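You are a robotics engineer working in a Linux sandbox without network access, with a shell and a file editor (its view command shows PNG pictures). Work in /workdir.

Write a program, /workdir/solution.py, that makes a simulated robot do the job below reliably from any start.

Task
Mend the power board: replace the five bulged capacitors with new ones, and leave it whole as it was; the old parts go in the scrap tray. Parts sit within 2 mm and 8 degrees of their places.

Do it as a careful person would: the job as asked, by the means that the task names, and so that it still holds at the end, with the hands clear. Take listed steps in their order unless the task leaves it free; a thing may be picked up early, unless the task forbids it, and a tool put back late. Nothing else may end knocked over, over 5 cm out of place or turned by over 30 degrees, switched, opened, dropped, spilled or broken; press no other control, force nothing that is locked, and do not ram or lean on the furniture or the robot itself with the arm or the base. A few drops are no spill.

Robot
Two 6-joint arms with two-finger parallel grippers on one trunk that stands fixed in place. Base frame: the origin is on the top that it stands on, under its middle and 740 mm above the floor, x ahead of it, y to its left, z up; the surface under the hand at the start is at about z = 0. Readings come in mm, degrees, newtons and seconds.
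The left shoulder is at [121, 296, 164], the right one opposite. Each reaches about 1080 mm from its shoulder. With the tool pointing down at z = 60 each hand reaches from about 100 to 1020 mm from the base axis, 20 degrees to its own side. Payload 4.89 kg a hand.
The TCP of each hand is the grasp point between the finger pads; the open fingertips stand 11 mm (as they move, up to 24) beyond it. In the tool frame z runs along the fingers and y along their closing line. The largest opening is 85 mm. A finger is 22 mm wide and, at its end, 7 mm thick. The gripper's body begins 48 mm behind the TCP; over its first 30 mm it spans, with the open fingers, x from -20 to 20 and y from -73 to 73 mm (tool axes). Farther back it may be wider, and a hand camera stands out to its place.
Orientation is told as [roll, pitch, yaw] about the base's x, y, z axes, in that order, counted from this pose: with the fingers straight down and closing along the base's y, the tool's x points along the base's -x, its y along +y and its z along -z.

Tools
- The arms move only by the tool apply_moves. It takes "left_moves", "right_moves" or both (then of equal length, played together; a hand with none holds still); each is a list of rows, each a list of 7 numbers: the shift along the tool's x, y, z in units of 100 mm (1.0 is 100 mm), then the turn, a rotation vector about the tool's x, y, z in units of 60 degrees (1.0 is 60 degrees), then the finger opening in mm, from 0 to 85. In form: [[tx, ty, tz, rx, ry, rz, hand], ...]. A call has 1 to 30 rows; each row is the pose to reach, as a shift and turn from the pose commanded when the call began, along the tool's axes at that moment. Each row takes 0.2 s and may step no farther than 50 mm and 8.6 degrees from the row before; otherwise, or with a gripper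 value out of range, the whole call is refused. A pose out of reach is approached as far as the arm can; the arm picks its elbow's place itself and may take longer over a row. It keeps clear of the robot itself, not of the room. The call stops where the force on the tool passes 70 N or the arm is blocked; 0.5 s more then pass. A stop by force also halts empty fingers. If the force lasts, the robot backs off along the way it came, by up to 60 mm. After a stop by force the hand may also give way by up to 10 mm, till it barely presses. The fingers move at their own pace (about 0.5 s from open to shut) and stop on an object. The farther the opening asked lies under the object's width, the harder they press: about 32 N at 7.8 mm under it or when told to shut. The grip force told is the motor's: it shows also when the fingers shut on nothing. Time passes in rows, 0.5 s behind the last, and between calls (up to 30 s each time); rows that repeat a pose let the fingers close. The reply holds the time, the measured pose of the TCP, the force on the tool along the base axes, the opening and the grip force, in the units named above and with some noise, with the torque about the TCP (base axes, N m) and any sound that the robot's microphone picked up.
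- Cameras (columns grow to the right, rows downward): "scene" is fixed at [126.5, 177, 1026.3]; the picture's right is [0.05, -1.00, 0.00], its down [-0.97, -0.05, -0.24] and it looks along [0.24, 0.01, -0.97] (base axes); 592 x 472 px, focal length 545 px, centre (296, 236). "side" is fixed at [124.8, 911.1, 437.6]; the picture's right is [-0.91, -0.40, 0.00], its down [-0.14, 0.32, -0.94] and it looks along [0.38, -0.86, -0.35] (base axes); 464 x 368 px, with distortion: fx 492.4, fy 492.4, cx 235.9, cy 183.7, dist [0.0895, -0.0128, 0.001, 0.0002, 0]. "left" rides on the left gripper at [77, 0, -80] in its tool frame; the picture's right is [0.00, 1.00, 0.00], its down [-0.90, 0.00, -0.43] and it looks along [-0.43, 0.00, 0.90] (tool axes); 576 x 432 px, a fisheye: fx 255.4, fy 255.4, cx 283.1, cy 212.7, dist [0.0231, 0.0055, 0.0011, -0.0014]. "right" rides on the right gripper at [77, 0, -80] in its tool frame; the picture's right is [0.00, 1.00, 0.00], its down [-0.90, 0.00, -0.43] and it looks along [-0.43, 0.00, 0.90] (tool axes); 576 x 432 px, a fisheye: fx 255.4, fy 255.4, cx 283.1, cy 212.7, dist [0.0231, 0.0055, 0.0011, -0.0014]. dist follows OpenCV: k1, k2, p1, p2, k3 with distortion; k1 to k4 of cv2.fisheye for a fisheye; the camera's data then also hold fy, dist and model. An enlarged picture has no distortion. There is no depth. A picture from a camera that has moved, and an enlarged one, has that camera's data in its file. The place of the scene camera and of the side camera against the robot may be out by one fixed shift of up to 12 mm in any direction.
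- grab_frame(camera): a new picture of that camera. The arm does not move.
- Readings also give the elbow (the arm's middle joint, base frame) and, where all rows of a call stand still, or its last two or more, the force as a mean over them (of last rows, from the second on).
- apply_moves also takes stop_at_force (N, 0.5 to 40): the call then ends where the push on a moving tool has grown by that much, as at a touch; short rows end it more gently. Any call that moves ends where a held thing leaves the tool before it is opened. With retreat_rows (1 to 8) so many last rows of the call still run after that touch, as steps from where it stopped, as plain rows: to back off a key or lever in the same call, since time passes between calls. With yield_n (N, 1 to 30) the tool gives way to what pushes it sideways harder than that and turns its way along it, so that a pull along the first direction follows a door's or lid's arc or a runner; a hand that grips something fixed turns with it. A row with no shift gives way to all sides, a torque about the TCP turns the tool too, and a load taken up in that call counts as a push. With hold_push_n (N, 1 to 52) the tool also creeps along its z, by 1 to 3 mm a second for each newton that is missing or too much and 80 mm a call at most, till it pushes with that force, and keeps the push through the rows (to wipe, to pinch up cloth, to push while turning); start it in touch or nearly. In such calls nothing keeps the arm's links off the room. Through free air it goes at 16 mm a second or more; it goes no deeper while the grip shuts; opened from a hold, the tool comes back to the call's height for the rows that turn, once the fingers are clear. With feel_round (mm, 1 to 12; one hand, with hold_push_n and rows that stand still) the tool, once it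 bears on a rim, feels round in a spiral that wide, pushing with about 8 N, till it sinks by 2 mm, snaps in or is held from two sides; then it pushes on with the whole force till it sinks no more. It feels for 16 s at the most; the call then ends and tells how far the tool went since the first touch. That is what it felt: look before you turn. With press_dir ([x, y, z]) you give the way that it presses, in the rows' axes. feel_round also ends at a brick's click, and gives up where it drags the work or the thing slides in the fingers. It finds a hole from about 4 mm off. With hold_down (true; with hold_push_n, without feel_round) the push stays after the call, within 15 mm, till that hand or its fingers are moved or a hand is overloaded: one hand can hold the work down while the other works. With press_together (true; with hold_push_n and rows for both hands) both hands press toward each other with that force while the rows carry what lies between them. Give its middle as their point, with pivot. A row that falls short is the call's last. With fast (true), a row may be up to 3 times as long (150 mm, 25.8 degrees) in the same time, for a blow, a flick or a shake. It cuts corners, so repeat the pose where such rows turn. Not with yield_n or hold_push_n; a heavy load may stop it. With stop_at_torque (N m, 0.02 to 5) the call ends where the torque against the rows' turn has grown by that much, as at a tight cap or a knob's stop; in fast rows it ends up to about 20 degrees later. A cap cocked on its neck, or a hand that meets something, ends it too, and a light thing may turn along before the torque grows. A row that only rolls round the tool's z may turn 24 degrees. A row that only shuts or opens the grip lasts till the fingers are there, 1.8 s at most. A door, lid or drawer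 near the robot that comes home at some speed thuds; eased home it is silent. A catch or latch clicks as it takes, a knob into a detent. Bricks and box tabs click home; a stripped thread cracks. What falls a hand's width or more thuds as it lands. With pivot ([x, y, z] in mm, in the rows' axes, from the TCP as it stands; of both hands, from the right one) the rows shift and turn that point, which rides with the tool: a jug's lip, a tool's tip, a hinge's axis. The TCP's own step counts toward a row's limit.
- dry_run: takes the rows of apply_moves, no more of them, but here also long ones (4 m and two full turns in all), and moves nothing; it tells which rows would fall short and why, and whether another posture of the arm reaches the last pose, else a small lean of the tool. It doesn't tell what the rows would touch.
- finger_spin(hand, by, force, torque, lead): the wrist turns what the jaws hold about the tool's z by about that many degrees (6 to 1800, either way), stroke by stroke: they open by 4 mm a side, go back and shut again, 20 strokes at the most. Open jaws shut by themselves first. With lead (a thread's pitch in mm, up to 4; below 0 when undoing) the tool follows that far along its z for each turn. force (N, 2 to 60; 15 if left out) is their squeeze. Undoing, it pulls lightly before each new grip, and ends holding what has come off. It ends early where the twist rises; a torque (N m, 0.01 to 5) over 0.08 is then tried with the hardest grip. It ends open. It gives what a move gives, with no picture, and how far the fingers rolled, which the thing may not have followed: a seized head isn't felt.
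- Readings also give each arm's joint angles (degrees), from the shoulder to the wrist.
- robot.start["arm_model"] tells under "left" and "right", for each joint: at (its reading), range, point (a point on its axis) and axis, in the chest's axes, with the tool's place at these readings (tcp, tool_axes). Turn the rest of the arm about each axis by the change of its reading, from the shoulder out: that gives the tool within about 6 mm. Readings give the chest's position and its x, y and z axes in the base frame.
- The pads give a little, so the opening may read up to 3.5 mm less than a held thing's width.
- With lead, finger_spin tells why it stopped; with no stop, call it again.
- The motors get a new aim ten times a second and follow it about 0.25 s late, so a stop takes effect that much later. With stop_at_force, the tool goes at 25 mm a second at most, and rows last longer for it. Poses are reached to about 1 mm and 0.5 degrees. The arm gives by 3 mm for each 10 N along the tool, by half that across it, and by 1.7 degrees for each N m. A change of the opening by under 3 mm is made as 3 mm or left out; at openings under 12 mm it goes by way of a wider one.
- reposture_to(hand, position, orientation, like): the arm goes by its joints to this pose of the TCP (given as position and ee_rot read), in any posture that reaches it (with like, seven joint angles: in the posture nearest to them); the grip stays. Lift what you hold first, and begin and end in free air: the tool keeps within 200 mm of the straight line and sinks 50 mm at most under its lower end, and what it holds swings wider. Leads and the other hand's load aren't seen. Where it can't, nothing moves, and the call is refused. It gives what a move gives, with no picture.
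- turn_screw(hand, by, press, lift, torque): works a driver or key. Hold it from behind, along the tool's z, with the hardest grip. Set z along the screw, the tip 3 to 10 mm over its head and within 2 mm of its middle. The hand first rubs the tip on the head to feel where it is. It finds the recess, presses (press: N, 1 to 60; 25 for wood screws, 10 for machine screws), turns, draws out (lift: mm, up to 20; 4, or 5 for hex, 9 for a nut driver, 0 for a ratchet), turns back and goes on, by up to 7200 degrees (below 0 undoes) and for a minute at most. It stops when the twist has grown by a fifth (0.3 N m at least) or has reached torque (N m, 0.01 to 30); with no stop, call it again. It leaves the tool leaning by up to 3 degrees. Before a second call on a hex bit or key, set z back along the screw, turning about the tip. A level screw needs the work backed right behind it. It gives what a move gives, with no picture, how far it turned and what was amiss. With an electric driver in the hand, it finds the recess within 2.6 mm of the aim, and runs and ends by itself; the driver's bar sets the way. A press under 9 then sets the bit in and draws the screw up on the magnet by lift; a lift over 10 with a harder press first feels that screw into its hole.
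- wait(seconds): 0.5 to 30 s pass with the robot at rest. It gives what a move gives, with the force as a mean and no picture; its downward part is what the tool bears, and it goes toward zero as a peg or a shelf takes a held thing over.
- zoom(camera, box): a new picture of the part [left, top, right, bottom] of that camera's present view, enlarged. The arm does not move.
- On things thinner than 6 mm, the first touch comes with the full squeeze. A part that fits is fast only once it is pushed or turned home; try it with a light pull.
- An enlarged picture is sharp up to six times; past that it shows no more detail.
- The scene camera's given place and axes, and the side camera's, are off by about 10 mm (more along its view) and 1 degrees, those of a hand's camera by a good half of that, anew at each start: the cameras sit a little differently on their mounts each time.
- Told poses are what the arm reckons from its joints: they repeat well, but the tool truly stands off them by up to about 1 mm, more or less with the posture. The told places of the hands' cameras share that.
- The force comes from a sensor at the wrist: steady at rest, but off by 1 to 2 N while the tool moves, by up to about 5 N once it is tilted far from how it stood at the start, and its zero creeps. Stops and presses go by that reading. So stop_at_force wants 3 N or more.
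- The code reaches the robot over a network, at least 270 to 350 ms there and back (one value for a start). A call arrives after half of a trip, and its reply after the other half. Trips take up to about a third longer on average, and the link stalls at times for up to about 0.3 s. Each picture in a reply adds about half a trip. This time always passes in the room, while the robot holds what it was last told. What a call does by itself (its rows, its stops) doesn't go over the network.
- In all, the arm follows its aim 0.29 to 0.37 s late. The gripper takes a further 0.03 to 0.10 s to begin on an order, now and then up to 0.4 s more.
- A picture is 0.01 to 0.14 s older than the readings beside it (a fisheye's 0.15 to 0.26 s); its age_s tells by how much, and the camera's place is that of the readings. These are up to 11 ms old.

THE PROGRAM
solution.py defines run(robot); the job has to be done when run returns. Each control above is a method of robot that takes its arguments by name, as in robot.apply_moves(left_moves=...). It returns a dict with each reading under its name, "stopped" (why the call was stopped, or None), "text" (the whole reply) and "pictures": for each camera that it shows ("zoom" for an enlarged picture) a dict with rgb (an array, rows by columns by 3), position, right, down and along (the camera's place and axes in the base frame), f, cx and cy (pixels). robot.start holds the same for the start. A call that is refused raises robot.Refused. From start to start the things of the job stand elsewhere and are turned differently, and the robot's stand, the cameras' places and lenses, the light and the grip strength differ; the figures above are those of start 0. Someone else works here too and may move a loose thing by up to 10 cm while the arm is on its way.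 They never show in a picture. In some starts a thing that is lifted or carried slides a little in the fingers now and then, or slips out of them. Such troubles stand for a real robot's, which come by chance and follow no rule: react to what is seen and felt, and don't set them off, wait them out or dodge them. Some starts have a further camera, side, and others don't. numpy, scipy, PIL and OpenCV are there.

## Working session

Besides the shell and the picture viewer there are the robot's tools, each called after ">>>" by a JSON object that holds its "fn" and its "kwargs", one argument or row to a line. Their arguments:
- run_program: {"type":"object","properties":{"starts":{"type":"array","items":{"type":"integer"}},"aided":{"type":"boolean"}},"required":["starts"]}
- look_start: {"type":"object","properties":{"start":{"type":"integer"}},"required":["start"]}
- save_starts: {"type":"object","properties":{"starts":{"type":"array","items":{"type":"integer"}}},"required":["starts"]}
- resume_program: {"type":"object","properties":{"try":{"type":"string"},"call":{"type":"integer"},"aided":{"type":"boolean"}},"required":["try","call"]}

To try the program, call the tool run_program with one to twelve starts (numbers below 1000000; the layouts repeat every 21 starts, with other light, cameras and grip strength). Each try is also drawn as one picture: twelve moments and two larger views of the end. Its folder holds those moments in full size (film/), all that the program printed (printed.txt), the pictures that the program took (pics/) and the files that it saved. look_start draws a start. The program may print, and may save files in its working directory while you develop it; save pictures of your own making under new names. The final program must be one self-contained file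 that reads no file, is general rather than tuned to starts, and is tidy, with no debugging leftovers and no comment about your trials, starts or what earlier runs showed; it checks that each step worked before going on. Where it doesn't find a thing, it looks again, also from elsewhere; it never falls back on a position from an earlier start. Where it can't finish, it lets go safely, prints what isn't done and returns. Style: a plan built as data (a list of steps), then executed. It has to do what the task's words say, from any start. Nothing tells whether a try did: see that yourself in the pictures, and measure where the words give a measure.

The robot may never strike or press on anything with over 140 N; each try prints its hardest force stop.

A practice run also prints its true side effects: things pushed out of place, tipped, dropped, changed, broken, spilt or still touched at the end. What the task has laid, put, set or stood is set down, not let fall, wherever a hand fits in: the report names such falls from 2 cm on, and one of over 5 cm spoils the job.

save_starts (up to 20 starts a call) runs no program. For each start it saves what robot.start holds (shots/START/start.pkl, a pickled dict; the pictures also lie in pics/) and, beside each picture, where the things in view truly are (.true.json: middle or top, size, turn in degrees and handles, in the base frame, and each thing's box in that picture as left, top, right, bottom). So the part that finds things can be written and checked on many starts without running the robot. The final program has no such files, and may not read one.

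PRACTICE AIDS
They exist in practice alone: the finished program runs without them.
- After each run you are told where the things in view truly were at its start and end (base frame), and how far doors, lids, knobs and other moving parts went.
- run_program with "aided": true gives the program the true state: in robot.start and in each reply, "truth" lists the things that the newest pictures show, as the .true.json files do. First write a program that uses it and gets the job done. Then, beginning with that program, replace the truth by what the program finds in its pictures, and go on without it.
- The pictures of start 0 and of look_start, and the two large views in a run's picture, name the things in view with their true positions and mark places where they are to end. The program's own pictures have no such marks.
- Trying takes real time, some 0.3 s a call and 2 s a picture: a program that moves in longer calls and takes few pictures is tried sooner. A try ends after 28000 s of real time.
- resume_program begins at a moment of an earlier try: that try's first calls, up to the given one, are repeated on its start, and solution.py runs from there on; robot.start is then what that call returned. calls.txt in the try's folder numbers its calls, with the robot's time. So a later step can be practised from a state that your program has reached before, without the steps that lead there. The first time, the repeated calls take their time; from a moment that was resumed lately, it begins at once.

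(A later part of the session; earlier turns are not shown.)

View /workdir/w/t1.png

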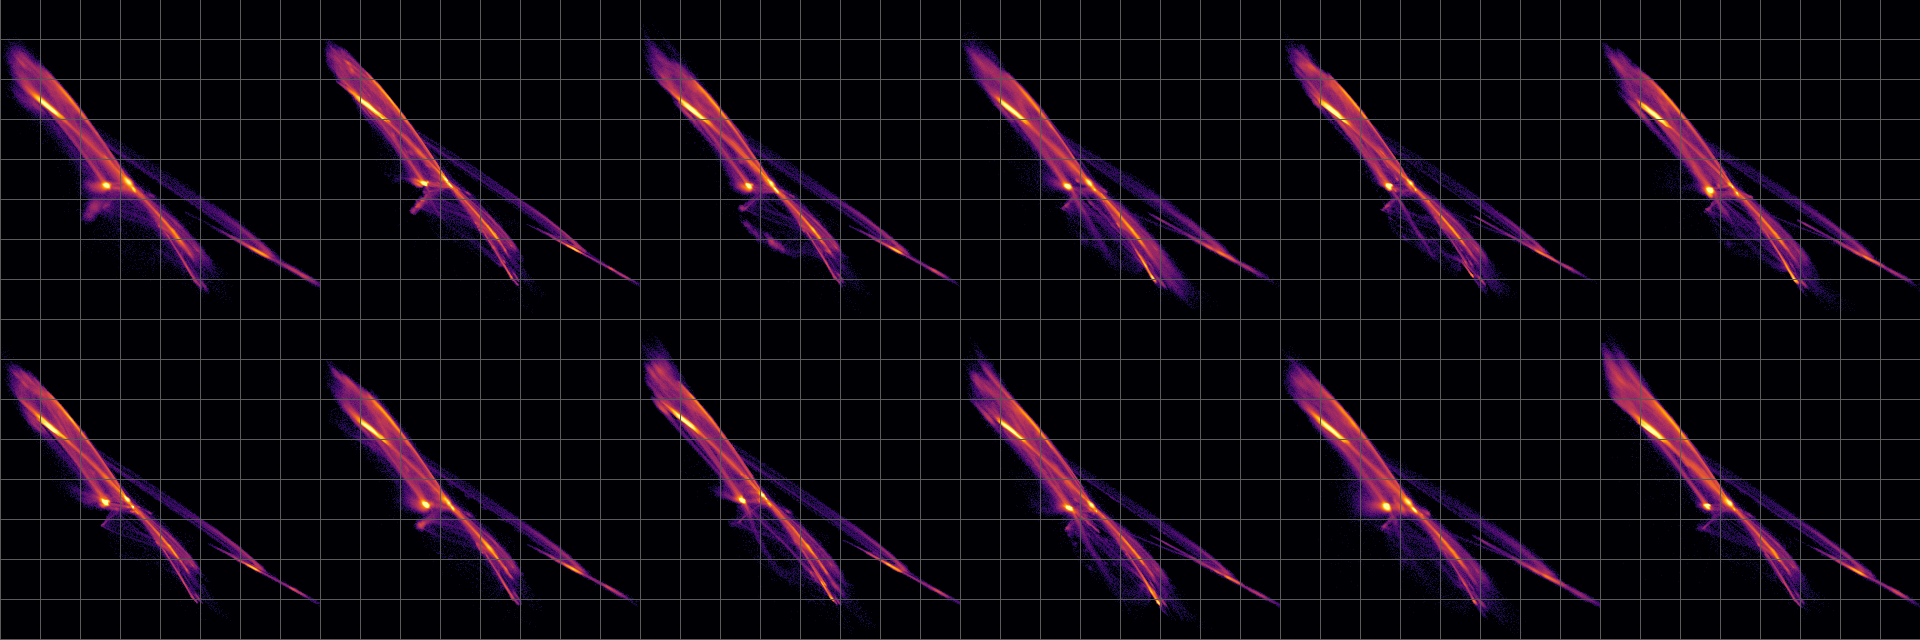

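View /workdir/w/t.png

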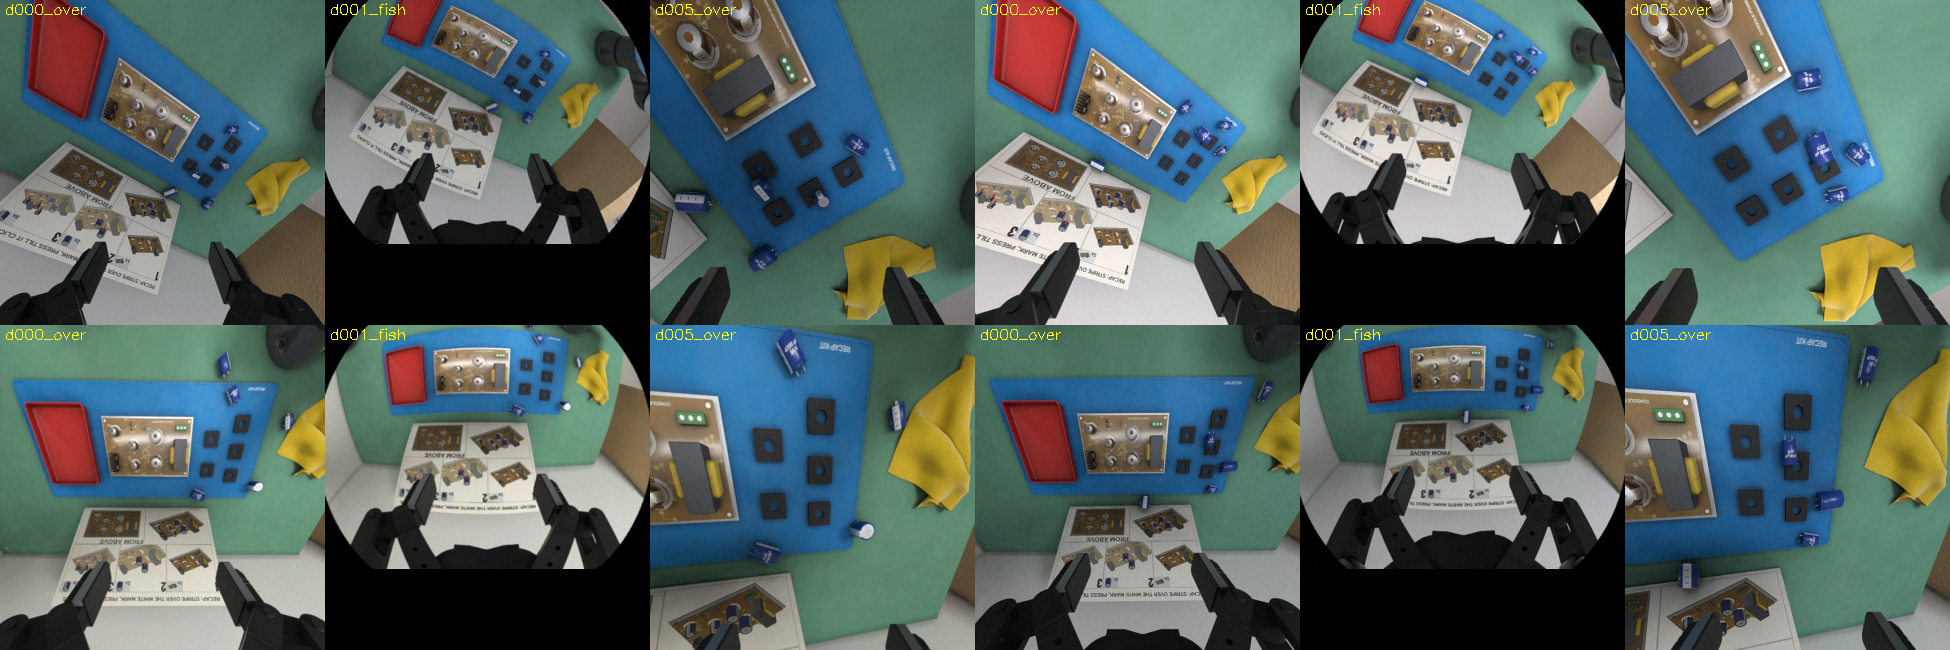

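```bash
cd /workdir && ls -la . src w && cat src/a_base.py
```

```text
.:
total 60
drwxr-xr-x  8 agent agent  4096 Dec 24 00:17 .
drwxr-xr-x 22 root  root   4096 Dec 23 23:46 ..
drwxr-xr-x  2 agent agent  4096 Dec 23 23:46 pics
drwxr-xr-x 20 agent agent  4096 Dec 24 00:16 runs
drwxr-xr-x 23 agent agent  4096 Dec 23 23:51 shots
-rw-r--r--  1 agent agent 22990 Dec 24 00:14 solution.py
drwxr-xr-x  2 agent agent  4096 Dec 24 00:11 src
drwxr-xr-x  3 agent agent  4096 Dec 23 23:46 start0
drwxr-xr-x  2 agent agent  4096 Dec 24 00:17 w

src:
total 32
drwxr-xr-x 2 agent agent  4096 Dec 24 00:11 .
drwxr-xr-x 8 agent agent  4096 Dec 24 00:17 ..
-rw-r--r-- 1 agent agent  6467 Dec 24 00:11 a_base.py
-rw-r--r-- 1 agent agent 11353 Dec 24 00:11 b_arm.py
-rw-r--r-- 1 agent agent  2179 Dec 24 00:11 c_view.py

w:
total 10812
drwxr-xr-x 2 agent agent    4096 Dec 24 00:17 .
drwxr-xr-x 8 agent agent    4096 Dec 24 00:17 ..
-rw-r--r-- 1 agent agent    4955 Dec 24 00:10 b1.py
-rw-r--r-- 1 agent agent     176 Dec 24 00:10 cal7.npy
-rw-r--r-- 1 agent agent     666 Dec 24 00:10 cal7.npz
-rw-r--r-- 1 agent agent     582 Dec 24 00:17 col.py
-rw-r--r-- 1 agent agent     491 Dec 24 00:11 dbg.py
-rw-r--r-- 1 agent agent    1413 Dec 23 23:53 e1.py
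-rw-r--r-- 1 agent agent    1546 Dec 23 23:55 e2.py
-rw-r--r-- 1 agent agent    1039 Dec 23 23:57 e3.py
-rw-r--r-- 1 agent agent    1543 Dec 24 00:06 e4.py
-rw-r--r-- 1 agent agent    2500 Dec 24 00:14 e5.py
-rw-r--r-- 1 agent agent    1429 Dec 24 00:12 e6.py
-rw-r--r-- 1 agent agent    1285 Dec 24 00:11 fake.py
-rw-r--r-- 1 agent agent    1176 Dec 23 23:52 lay.py
-rw-r--r-- 1 agent agent    2492 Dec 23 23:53 lib0.py
-rw-r--r-- 1 agent agent    5086 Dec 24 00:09 lib1.py
-rw-r--r-- 1 agent agent 2450563 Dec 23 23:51 m0.png
-rw-r--r-- 1 agent agent 2536989 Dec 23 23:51 m1.png
-rw-r--r-- 1 agent agent 2396727 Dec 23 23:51 m2.png
-rw-r--r-- 1 agent agent 1121823 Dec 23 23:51 m3.png
-rw-r--r-- 1 agent agent     785 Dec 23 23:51 mont.py
-rw-r--r-- 1 agent agent 1859546 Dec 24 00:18 t.png
-rw-r--r-- 1 agent agent     320 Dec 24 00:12 t.py
-rw-r--r-- 1 agent agent  600350 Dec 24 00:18 t1.png
-rw-r--r-- 1 agent agent     824 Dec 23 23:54 tile.py
-rw-r--r-- 1 agent agent    1135 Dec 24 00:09 vl.py
"""Replace the five bulged capacitors of a power board.

One hand does the work with its own camera while the other arm waits aside. The old parts are
pulled and laid in the tray. Each new part is stood on a holder of the mat, taken again from
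above, measured in the fingers, turned stripe to white mark and pressed in till it snaps.
Lengths are in mm and angles in degrees; a pose is a 4 x 4 matrix in the base frame.
"""
from dataclasses import dataclass, replace
from itertools import product

import cv2
import numpy as np
from numpy.linalg import inv, norm
from scipy import ndimage
from scipy.optimize import least_squares
from scipy.spatial.transform import Rotation


# ---------------------------------------------------------------- the kit

@dataclass(frozen=True)
class Size:
    name: str
    radius: float
    length: float


@dataclass(frozen=True)
class Socket:
    name: str
    x: float
    y: float
    size: Size


LARGE, SMALL = Size("large", 15.0, 40.0), Size("small", 11.0, 30.0)
PIN_LENGTH, PIN_SPAN = 5.5, 10.0

# The board's frame: origin on the table under its middle, x away from the transformer.
SOCKETS = (Socket("C1", -22, 32, LARGE), Socket("C2", -22, -28, LARGE), Socket("C3", 38, 40, SMALL),
           Socket("C4", 38, -8, SMALL), Socket("C5", 84, -38, SMALL))
PCB_TOP = 18.0
BOARD_PLATE = (240, 148)
BOARD_BOXES = (((-120, -74, 0), (120, 74, 8)), ((-114, -68, 0), (114, 68, PCB_TOP)),
               ((-100, -22, 0), (-70, 50, 70)), ((-109, -6, 0), (-61, 34, 63)),      # transformer
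               ((82, 10, 0), (108, 58, 50)), ((-103, -54, 0), (-73, -42, 30)),       # heat sink, terminal
               ((3, -62, 0), (46, -42, 21.5)), ((78, -11, 0), (91, -1, 21.5)))       # resistors
MAT, MAT_TOP = (640, 280), 4.0
HOLDER_SIDE, HOLDER_HOLE, HOLDER_TOP = 38.0, 15.0, 11.0
TRAY, TRAY_FLOOR, TRAY_RIM = (140, 190), 8.0, 29.0
LEAFLET_WIDTH, LEAFLET_LENGTH, LEAFLET_SLOPE = 420.0, 306.0, 60.0


class Trouble(Exception):
    """A step did not work out as planned; it may be tried again."""


# ---------------------------------------------------------------- geometry

X, Y, UP = np.eye(3)
TOOL_DOWN = np.diag([-1.0, 1.0, -1.0])


def unit(v):
    v = np.asarray(v, float)
    return v / (norm(v, axis=-1, keepdims=True) + 1e-12)


def dot(a, b):
    return np.sum(a * b, axis=-1)


def wrap(degrees):
    return (degrees + 180) % 360 - 180


def heading(degrees):
    a = np.radians(degrees)
    return np.stack([np.cos(a), np.sin(a), 0 * a], -1)


def bearing(v):
    return np.degrees(np.arctan2(v[..., 1], v[..., 0]))


def between(a, b):
    return np.degrees(np.arccos(np.clip(dot(unit(a), unit(b)), -1, 1)))


def pose(position=(0, 0, 0), axes=np.eye(3)):
    position = np.asarray(position, float)
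    T = np.zeros(np.broadcast_shapes(position.shape[:-1], axes.shape[:-2]) + (4, 4))
    T[..., :3, :3], T[..., :3, 3], T[..., 3, 3] = axes, position, 1
    return T


def turned(rotvec):
    """The pose that turns by a rotation vector in degrees (or by each of many)."""
    rotvec = np.radians(rotvec)
    axes = Rotation.from_rotvec(rotvec.reshape(-1, 3)).as_matrix()
    return pose(axes=axes.reshape(rotvec.shape[:-1] + (3, 3)))


def turn(axis, degrees):
    return turned(unit(axis) * np.asarray(degrees, float)[..., None])


def twist(six):
    six = np.asarray(six, float)
    return pose(six[..., :3]) @ turned(six[..., 3:])


def untwist(T):
    rotvec = Rotation.from_matrix(T[..., :3, :3]).as_rotvec()
    return np.concatenate([T[..., :3, 3], np.degrees(rotvec)], -1)


def frame(position, z, near_y):
    """The pose with this z axis whose y axis is nearest to near_y."""
    z = unit(z)
    x = unit(np.cross(near_y, z))
    return pose(position, np.stack(np.broadcast_arrays(x, np.cross(z, x), z), -1))


def flat(x, y, yaw, z=0.0):
    return pose((x, y, z)) @ turn(UP, yaw)


def place_of(T):
    return T[..., :3, 3]


def carry(T, points):
    """Points given in the frame T, in its parent frame. Many poses give a set of points each."""
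    points = np.asarray(points, float) @ np.swapaxes(T[..., :3, :3], -1, -2)
    return points + (place_of(T) if T.ndim == 2 else place_of(T)[..., None, :])


def grid(x0, x1, y0, y1, z, step):
    x, y = np.meshgrid(np.arange(x0, x1 + step / 2, step), np.arange(y0, y1 + step / 2, step))
    return np.stack([x, y, np.full(x.shape, z)], -1)


def combinations(*values):
    return np.array(list(product(*values)), float).T


# ---------------------------------------------------------------- solids

class Box:
    def __init__(self, at, low, high):
        low, high = np.array(low, float), np.array(high, float)
        at = at @ pose((low + high) / 2)
        self.centre, self.inward, self.half = place_of(at), inv(at), (high - low) / 2

    def outside(self, local):
        return np.abs(local) - self.half

    def distance(self, points):
        out = self.outside(carry(self.inward, points))
        return norm(np.maximum(out, 0), axis=-1) + np.minimum(out.max(-1), 0)


class Cylinder(Box):
    def __init__(self, at, radius, low, high):
        super().__init__(at, (-radius, -radius, low), (radius, radius, high))

    def outside(self, local):
        return np.stack([np.hypot(local[..., 0], local[..., 1]), np.abs(local[..., 2])], -1) - self.half[1:]


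def distance(solids, points):
    """From each point to the nearest of the solids or the table."""
    nearest = points[..., 2]
    for solid in solids:
        nearest = np.minimum(nearest, solid.distance(points))
    return nearest


@dataclass(eq=False)
class Part:
    """A capacitor. Its frame: origin in the can's middle, z toward its top, x toward the stripe."""
    size: Size
    old: bool
    at: np.ndarray
    score: float = 0.0

    @property
    def centre(self):
        return place_of(self.at)

    @property
    def axis(self):
        return self.at[:3, 2]

    @property
    def tilt(self):
        return between(self.axis, UP)

    def moved(self, T):
        return replace(self, at=T @ self.at)

    def solids(self):
        half = self.size.length / 2
        return [Cylinder(self.at, self.size.radius, -half, half),
                Cylinder(self.at, PIN_SPAN / 2 + 1, -half - PIN_LENGTH, 0)]

    def hull(self):
        ring, half = heading(np.arange(0, 360, 30)), self.size.length / 2
        rings = [ring * self.size.radius + UP * z for z in (-half, 0, half)]
        return carry(self.at, np.vstack(rings + [ring[::3] * PIN_SPAN / 2 - UP * (half + PIN_LENGTH)]))
```

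```bash
cd /workdir && cat src/b_arm.py src/c_view.py
```

```text
# ---------------------------------------------------------------- the arm

PAD_HALF_WIDTH, PAD_LENGTH, OPEN = 11.0, 37.5, 85.0


def fingertip(opening):
    """How far the fingertips stand beyond the TCP; they swing on links of 57.5 mm."""
    return np.sqrt(57.5 ** 2 - (opening / 2 - 5.7) ** 2) - 33


def finger_balls(opening):
    """Balls (x, y, z, radius) in the tool frame that outline both finger pads."""
    tip = fingertip(opening)
    return np.array([(x, side * (opening / 2 + y), tip - back, 0.5)
                     for side in (-1, 1) for x in (-10.5, -5, 0, 5, 10.5) for y in (0.5, 7)
                     for back in ((0.5, 5, 11, 18, 27, 37) if abs(x) != 5 else (0.5,))])


def hand_balls(opening):
    """The same for the fingers' links, the gripper's body and its camera."""
    tip, half = fingertip(opening), opening / 2
    balls = []
    for side, x in product((-1, 1), (-1, 1)):
        balls += [(3 * x, side * (half + 8), tip - 20, 5), (4 * x, side * (half + 10), tip - 30, 7),
                  (8 * x, side * (half + 8), tip - 45, 9), (4 * x, side * (half + 24), tip - 50, 9),
                  (4 * x, side * (half / 2 + 44), tip - 72, 11), (10 * x, side * (half / 2 + 10), tip - 70, 12),
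                  (4 * x, side * 60, -78, 12), (6 * x, side * 22, -68, 18)]
    for side in (-1, 1):
        balls += [(81, side * 13, -92, 21), (-44, side * 12, -98, 16), (-44, side * 12, -118, 16)]
    balls += [(55, 0, -108, 14)] + [(0, 0, z, 43) for z in (-108, -135, -165, -200)]
    return np.array(balls, float)


class Arm:
    """Kinematics and motion of one arm. It keeps track of the pose that was last commanded."""

    def __init__(self, robot, name):
        self.robot, self.name, self.side = robot, name, 1 if name == "right" else -1
        model = robot.start["arm_model"][name]
        points, lift_axis = np.array(model["point"]), np.array(model["axis"][1])
        self.base = points[0] + robot.start["chest position"]
        self.upper = norm(np.cross(points[3] - points[2], lift_axis))
        self.fore = norm(np.cross(points[4] - points[3], lift_axis))
        self.offset = abs((points[6] - points[0]) @ lift_axis)
        self.wrist = abs((points[6] - points[5]) @ model["axis"][5])
        self.hand = abs((model["tcp"] - points[5]) @ model["axis"][6])
        limits = np.delete(np.array(model["range"], float), 2, 0) + (4, -4)
        limits[2, 0], limits[4] = 16, (22, 158)     # clear of the stretched and the folded-wrist postures
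        self.limits = limits
        self.reply = robot.start
        self.aim, self.opening, self.readings = self.at, OPEN, 4
        self.lens = robot.start["pictures"][name]
        self.told_mount = inv(self.at) @ camera_pose(self.lens)
        self.mount_error = np.zeros(6)
        self.calibrated = False
        self.held = None        # the part in the fingers, in the tool frame
        self.heard = ""

    def read(self, what):
        return self.reply[f"{self.name}_{what}"]

    @property
    def at(self):
        axes = Rotation.from_euler("xyz", self.read("ee_rot"), degrees=True).as_matrix()
        return pose(self.read("position"), axes @ TOOL_DOWN)

    @property
    def mount(self):
        return self.told_mount @ twist(self.mount_error)

    def solve(self, T):
        """Joint angles (NaN out of reach) for tool poses, and balls that outline the arm there."""
        z = T[..., :3, 2]
        last = place_of(T) - self.hand * z
        out = last - self.base
        with np.errstate(invalid="ignore"):
            swing = bearing(out) - np.degrees(np.arcsin(self.side * self.offset / norm(out[..., :2], axis=-1)))
            ahead, across = heading(swing), heading(swing + 90)
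            link = unit(np.cross(z, across))
            wrist = last - self.wrist * link
            far, high = dot(wrist - self.base, ahead), (wrist - self.base)[..., 2]
            bend = np.arccos((far ** 2 + high ** 2 - self.upper ** 2 - self.fore ** 2) / (2 * self.upper * self.fore))
            lift = np.arctan2(far, high) - np.arctan2(self.fore * np.sin(bend), self.upper + self.fore * np.cos(bend))
            joints = np.degrees(np.stack([
                self.side * np.radians(wrap(swing)), lift, bend,
                lift + bend - np.arctan2(-link[..., 2], dot(link, ahead)), np.arccos(self.side * dot(z, across)),
                self.side * np.arctan2(dot(link, T[..., :3, 1]), -dot(link, T[..., :3, 0]))], -1))
        inward = self.side * self.offset * across
        elbow = self.base + self.upper * (np.sin(lift)[..., None] * ahead + np.cos(lift)[..., None] * UP)
        balls = [(last, 50), (last - 30 * z, 50), ((last + wrist) / 2, 48), (wrist - 30 * link, 50)]
        balls += [(wrist - k * inward, 50) for k in (0, 0.4, 0.8, 1.2)]
        balls += [(elbow + k * (wrist - inward - elbow), 52) for k in np.linspace(0, 0.88, 8)]
        balls += [(self.base + inward + k * (elbow - self.base), 72) for k in np.linspace(0, 1, 6)]
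        return joints, np.stack([centre for centre, _ in balls], -2), np.array([radius for _, radius in balls])

    def joints(self, T):
        return self.solve(T)[0]

    def reaches(self, T):
        joints = self.joints(T)
        return np.all((joints > self.limits[:, 0]) & (joints < self.limits[:, 1]), -1)

    def effort(self, T, start=None):
        """About how many rows it takes to get to each pose, with a surcharge for a stretched arm."""
        joints = self.joints(T)
        change = np.abs(joints - self.joints(self.aim if start is None else start))
        return norm(change[..., 3:], axis=-1) / 8 + np.maximum(0, 35 - joints[..., 2]) / 3

    def body_room(self, T, opening, solids):
        """The least gap between the solids and the hand (without its pads) or arm, at each pose."""
        hand = hand_balls(opening)
        _, centres, radii = self.solve(T)
        centres = np.concatenate([carry(T, hand[:, :3]), centres], -2)
        return (distance(solids, centres) - np.concatenate([hand[:, 3], radii + 10])).min(-1)

    @staticmethod
    def finger_room(T, opening, solids):
        balls = finger_balls(opening)
        return (distance(solids, carry(T, balls[:, :3])) - balls[:, 3]).min(-1)

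    def room(self, T, solids):
        """The least gap round the whole arm as it is now, with what it holds."""
        opening = 2 * self.held.size.radius if self.held else self.opening
        room = np.minimum(self.body_room(T, opening, solids), self.finger_room(T, opening, solids))
        if self.held:
            room = np.minimum(room, distance(solids, carry(T, self.held.hull())).min(-1))
        return np.where(self.reaches(T), room, -np.inf)

    def line(self, start, end, step=45.0):
        """Poses, a row apart, on the straight way; the last joint turns the way its range allows."""
        roll = self.joints(np.stack([start, end]))[:, 5]
        count = max(1, int(np.ceil(norm(place_of(end) - place_of(start)) / step)))
        while count < 200:
            share = np.linspace(0, 1, count + 1)
            mixed = start + share[:, None, None] * (end - start)
            poses = frame(place_of(mixed), mixed[:, :3, 2], Y)
            missing = self.side * (roll[0] + share * (roll[1] - roll[0]) - self.joints(poses)[:, 5])
            if np.isnan(missing).any():
                break
            poses = poses @ turn(UP, missing)
            widest = norm(untwist(inv(poses[:-1]) @ poses[1:])[:, 3:], axis=1).max()
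            if widest <= 8.2:
                return list(poses[1:])
            count = int(np.ceil(count * widest / 8.2))
        raise Trouble("no straight way between two poses")

    def route(self, end, solids, hub):
        """The lowest clear way to a pose: straight, over the top, or by way of the hub."""
        start = self.aim
        needed = min(12.0, self.room(np.stack([start, end]), solids).min() - 1)
        top = max(start[2, 3], end[2, 3])
        ways = [[]] + [[pose(UP * (top + lift - T[2, 3])) @ T for T in (start, end)] for lift in (0, 25, 50, 90, 140)]
        for height in (130, 200, 280):
            over = pose((*hub[:2], height), TOOL_DOWN)
            rolls = self.joints(np.stack([start, end, over]))[:, 5]
            via = [over @ turn(UP, self.side * (roll - rolls[2])) for roll in np.nan_to_num(rolls[:2])]
            ways += [via, [pose(UP * 50) @ start, *via, pose(UP * 50) @ end]]
        for via in ways:
            stops = [start, *via, end]
            try:
                legs = [self.line(a, b) for a, b in zip(stops, stops[1:]) if not np.allclose(a, b, atol=1e-3)]
                fine = np.array([T for a, b in zip(stops, stops[1:]) for T in self.line(a, b, 8)])
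            except Trouble:
                continue
            if self.room(fine, solids).min() >= max(needed, -5):
                return [T for leg in legs for T in leg + leg[-1:]]
        raise Trouble("no clear way for the arm")

    def rows(self, poses):
        steps = untwist(inv(self.aim) @ np.array(poses)) / (100, 100, 100, 60, 60, 60)
        return {f"{self.name}_moves": [[*map(float, step), float(self.opening)] for step in steps]}

    def allows(self, poses):
        """Whether the robot itself finds these poses in reach, one after the other."""
        try:
            return "short" not in self.robot.dry_run(**self.rows(poses))["text"]
        except self.robot.Refused:
            return False

    def play(self, poses, free=True, **options):
        """Run through the poses. Returns why the arm stopped early, or None."""
        poses, self.heard = list(poses), ""
        for first in range(0, len(poses), 30):
            chunk = poses[first:first + 30]
            self.reply = self.robot.apply_moves(**self.rows(chunk), **options)
            self.heard += " ".join(line for line in self.reply["text"].splitlines() if "heard" in line)
            self.aim = chunk[-1]
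            lag = untwist(inv(self.aim) @ self.at)
            if self.reply["stopped"] or "hold_push_n" in options or (free and norm(lag[:3]) > 2.5):
                self.readings = 0
                self.aim = self.at if norm(lag[3:]) > 1.5 else self.aim @ pose(lag[:3])
            elif free:
                self.readings = min(self.readings + 1, 6)
                self.aim = self.aim @ twist(np.concatenate([lag[:3] / self.readings, lag[3:] / 12]))
            if self.reply["stopped"]:
                return self.reply["stopped"]
        return None

    def set_fingers(self, opening, free=False):
        self.opening = opening
        self.play([self.aim] * 2, free)

    def snap(self, target=None, radius=None):
        """A picture by the hand's camera: whole, or enlarged to show a ball round the target."""
        if target is None:
            picture = self.robot.grab_frame(camera=self.name)["pictures"][self.name]
        else:
            eye = View(self.lens, self.at @ self.mount)
            height, width = self.lens["rgb"].shape[:2]
            half = np.clip(self.lens["f"] * np.arctan(radius / norm(target - eye.position)), 44, height / 2)
            u, v = np.clip(eye.project(target), half, (width - half, height - half))
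            box = [int(round(edge)) for edge in (u - half, v - half, u + half, v + half)]
            picture = self.robot.zoom(camera=self.name, box=box)["pictures"]["zoom"]
        return View(picture, camera_pose(picture) @ twist(self.mount_error))


# ---------------------------------------------------------------- pictures

def camera_pose(picture):
    axes = np.stack([picture["right"], picture["down"], picture["along"]], 1)
    return pose(picture["position"], Rotation.from_matrix(axes).as_matrix())


class View:
    """A picture with the pose of its camera."""

    def __init__(self, picture, at=None):
        self.picture, self.rgb = picture, np.asarray(picture["rgb"], np.float32)
        self.told = camera_pose(picture)
        self.at = self.told if at is None else at
        self.focal = np.array([picture["f"], picture.get("fy", picture["f"])])
        self.middle = np.array([picture["cx"], picture["cy"]]) - 0.5
        self.fisheye = picture["dist"] if picture.get("model") == "fisheye" else None

    @property
    def position(self):
        return place_of(self.at)

    def project(self, points, at=None):
        at = self.at if at is None else at
        local = (points - place_of(at)) @ at[:3, :3]
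        if self.fisheye is None:
            return local[..., :2] / np.maximum(local[..., 2:], 1) * self.focal + self.middle
        off = norm(local[..., :2], axis=-1, keepdims=True) + 1e-9
        angle = np.arctan2(off, local[..., 2:])
        bent = angle * (1 + sum(k * angle ** (2 * i + 2) for i, k in enumerate(self.fisheye)))
        return local[..., :2] / off * bent * self.focal + self.middle

    def sample(self, points, image=None, outside=0.0):
        """The picture's values (or those of a map made from it) at a 2D array of points."""
        pixels = self.project(points).astype(np.float32)
        return cv2.remap(self.rgb if image is None else image, pixels, None, cv2.INTER_LINEAR,
                         borderMode=cv2.BORDER_CONSTANT, borderValue=(outside,) * 4)

    def shows(self, points, margin=2):
        pixels = self.project(points)
        return np.all((pixels >= margin) & (pixels < np.array(self.rgb.shape[1::-1]) - 1 - margin), -1)

    def slide(self, point, height):
        """The point moved along its line of sight to this height."""
        ray = point - self.position
        return self.position + ray * ((height - self.position[2]) / ray[..., 2:])
```

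```bash
cd /workdir && cat w/e5.py w/dbg.py w/tile.py w/lay.py
```

```text
def viewpoint(arm,solids,target,wanted,dist):
    az,tilt,far,spin,up,side=combinations(range(0,360,30),(0.1,15,30,45),(1,1.25),range(0,360,30),(8,30),(-25,0,25))
    d=carry(turn(heading(az+90),tilt),[UP])[:,0]
    T=frame(target+d*(dist*far)[:,None],-d,X)@turn(UP,spin)@turn(Y,side)@turn(X,-up)@inv(arm.mount)
    cost=between(d,wanted)+arm.effort(T)+between(T[:,:3,2],-UP)/6+(far-1)*30+abs(side)/10
    cost[~arm.reaches(T)]=np.inf
    order=np.argsort(cost)[:np.isfinite(cost).sum()]
    if len(order)<300: print("few",len(order))
    for k in range(0,len(order),200):
        o=order[k:k+200]
        for i in o[arm.room(T[o],solids)>15][:5]:
            try: return arm.route(T[i],solids,np.array([330,100,0]))
            except Trouble as e: print(e,arm.joints(T[i]).round())
    raise Trouble('no view')
def run(robot):
    L,R=Arm(robot,'left'),Arm(robot,'right')
    tr=robot.start['truth']; g=lambda n:[t for t in tr if t['name']==n]
    b=g('power board')[0]; B=flat(*b['centre'][:2],b['yaw']); l=g('recap leaflet')[0]; F=flat(*l['centre'][:2],l['yaw'])@pose((0,-96,0))
    A=L.aim; p0=L.side*L.joints(A)[0]; way=[A,pose([*A[:2,3],380],A[:3,:3])]
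    for a in np.linspace(p0,164,int(abs(164-p0)/16)+2):
        p=L.base+330*heading(a)+L.side*134*heading(a+90); p[2]=380; way.append(pose(p)@turn(UP,a)@pose(axes=TOOL_DOWN))
    L.play([T for a,b in zip(way,way[1:]) for T in L.line(a,b)])
    _,cs,rs=L.solve(L.aim)
    solids=[Box(B,*x) for x in BOARD_BOXES]+[Box(B,(-40,-55,0),(100,55,61)),Box(F@turn(X,60),(-210,0,-100),(210,306,0)),Cylinder(pose(L.base*[1,1,0]),80,0,230),Cylinder(pose(),70,0,140),Cylinder(pose((-85,0,0)),35,0,900)]+[Cylinder(pose(c),r,-r,r) for c,r in zip(cs,rs)]
    R.play(R.line(R.aim,pose([*R.aim[:2,3],370],TOOL_DOWN)))
    def look(target,az,tilt,dist,rad,name,**meta):
        target=np.array(target,float)
        way=viewpoint(R,solids,target,turn(heading(az+90),tilt)[:3,2],dist)
        st=R.play(way+way[-1:])
        if st or R.readings==0: print('PROBLEM',st,R.reply['text'])
        dump(R.snap(target,rad),name,R,target=target,**meta)
    look(carry(B,[-40,0,0]),0,0,480,400,'over')
    dump(R.snap(),'fish',R)
    look(carry(B,[0,0,18]),180,30,230,135,'board')
    look(carry(B,[0,0,18]),-90,30,230,135,'board')
    look(carry(B,[0,0,18]),60,30,230,135,'board')
    look(carry(B,[-240,0,0]),-90,15,360,220,'over')
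    for t in g('new capacitor'):
        for az in (t['yaw']+90,t['yaw']-90):
            look(t['centre'],az,30,170,42,'cap',cap=t)

import json
_N=[0]
def dump(view,name,arm=None,**meta):
    pic=view.picture
    d={k:(v.tolist() if isinstance(v,np.ndarray) else v) for k,v in pic.items() if k!='rgb'}
    if arm: d['tool']=arm.at.tolist(); d['width']=arm.read('gripper_width'); d['truth']=arm.reply.get('truth'); d['cal']=list(arm.mount_error)
    d.update(meta); f=f'd{_N[0]:03d}_{name}'; _N[0]+=1
    json.dump(d,open(f+'.json','w'),default=lambda o:o.tolist()); cv2.imwrite(f+'.png',pic['rgb'][...,::-1])
    return f
import sys, numpy as np, cv2, os
def tile(files,out,cols=3,size=None):
    ims=[]
    for f in files:
        im=cv2.imread(f) if isinstance(f,str) else f
        if size: 
            k=size/max(im.shape[:2]); im=cv2.resize(im,None,fx=k,fy=k,interpolation=cv2.INTER_AREA)
        im=np.ascontiguousarray(im)
        if isinstance(f,str): cv2.putText(im,os.path.basename(f)[:-4],(4,14),0,0.5,(0,255,255),1)
        ims.append(im)
    H=max(i.shape[0] for i in ims); W=max(i.shape[1] for i in ims)
    cols=min(cols,len(ims)); rows=-(-len(ims)//cols)
    c=np.zeros((rows*H,cols*W,3),np.uint8)
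    for k,im in enumerate(ims):
        c[k//cols*H:k//cols*H+im.shape[0],k%cols*W:k%cols*W+im.shape[1]]=im
    cv2.imwrite(out,c)
if __name__=='__main__':
    tile(sys.argv[3:],'w/t.png',int(sys.argv[1]),int(sys.argv[2]) or None)
import json, glob, numpy as np
def things(i):
    out=[]
    for f in sorted(glob.glob(f'shots/{i}/pics/*.true.json')):
        for t in json.load(open(f))['things']:
            t.pop('box',None)
            if t not in out: out.append(t)
    return out
if __name__=='__main__':
  for i in range(21):
    T=things(i)
    g=lambda n:[t for t in T if t['name']==n]
    m=b=g('power board')[0]
    a=np.radians(m['yaw']); R=np.array([[np.cos(a),np.sin(a)],[-np.sin(a),np.cos(a)]])
    loc=lambda t:(R@(np.array(t['centre'][:2])-m['centre'][:2])).round().astype(int).tolist()
    print(i,'mat',m['centre'],m['yaw'],m['size'],'board',loc(b),b['yaw']-m['yaw'],'tray',loc(g('scrap tray')[0]),'leaf',loc(g('recap leaflet')[0]),g('recap leaflet')[0]['yaw']-m['yaw'],'cloth',[loc(c) for c in g('microfibre cloth')], set(t['name'] for t in T)-{'new capacitor','bulged capacitor','scrap','recap leaflet','power board','recap kit mat','microfibre cloth','scrap tray'})
    print('    old',[(loc(t),t['size'][0],t['yaw']-m['yaw']) for t in g('bulged capacitor')]) if i<4 else None
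    print('    new',[(loc(t),int(t['centre'][2]),int(t['size'][0]),t['tilt']) for t in g('new capacitor')])
```

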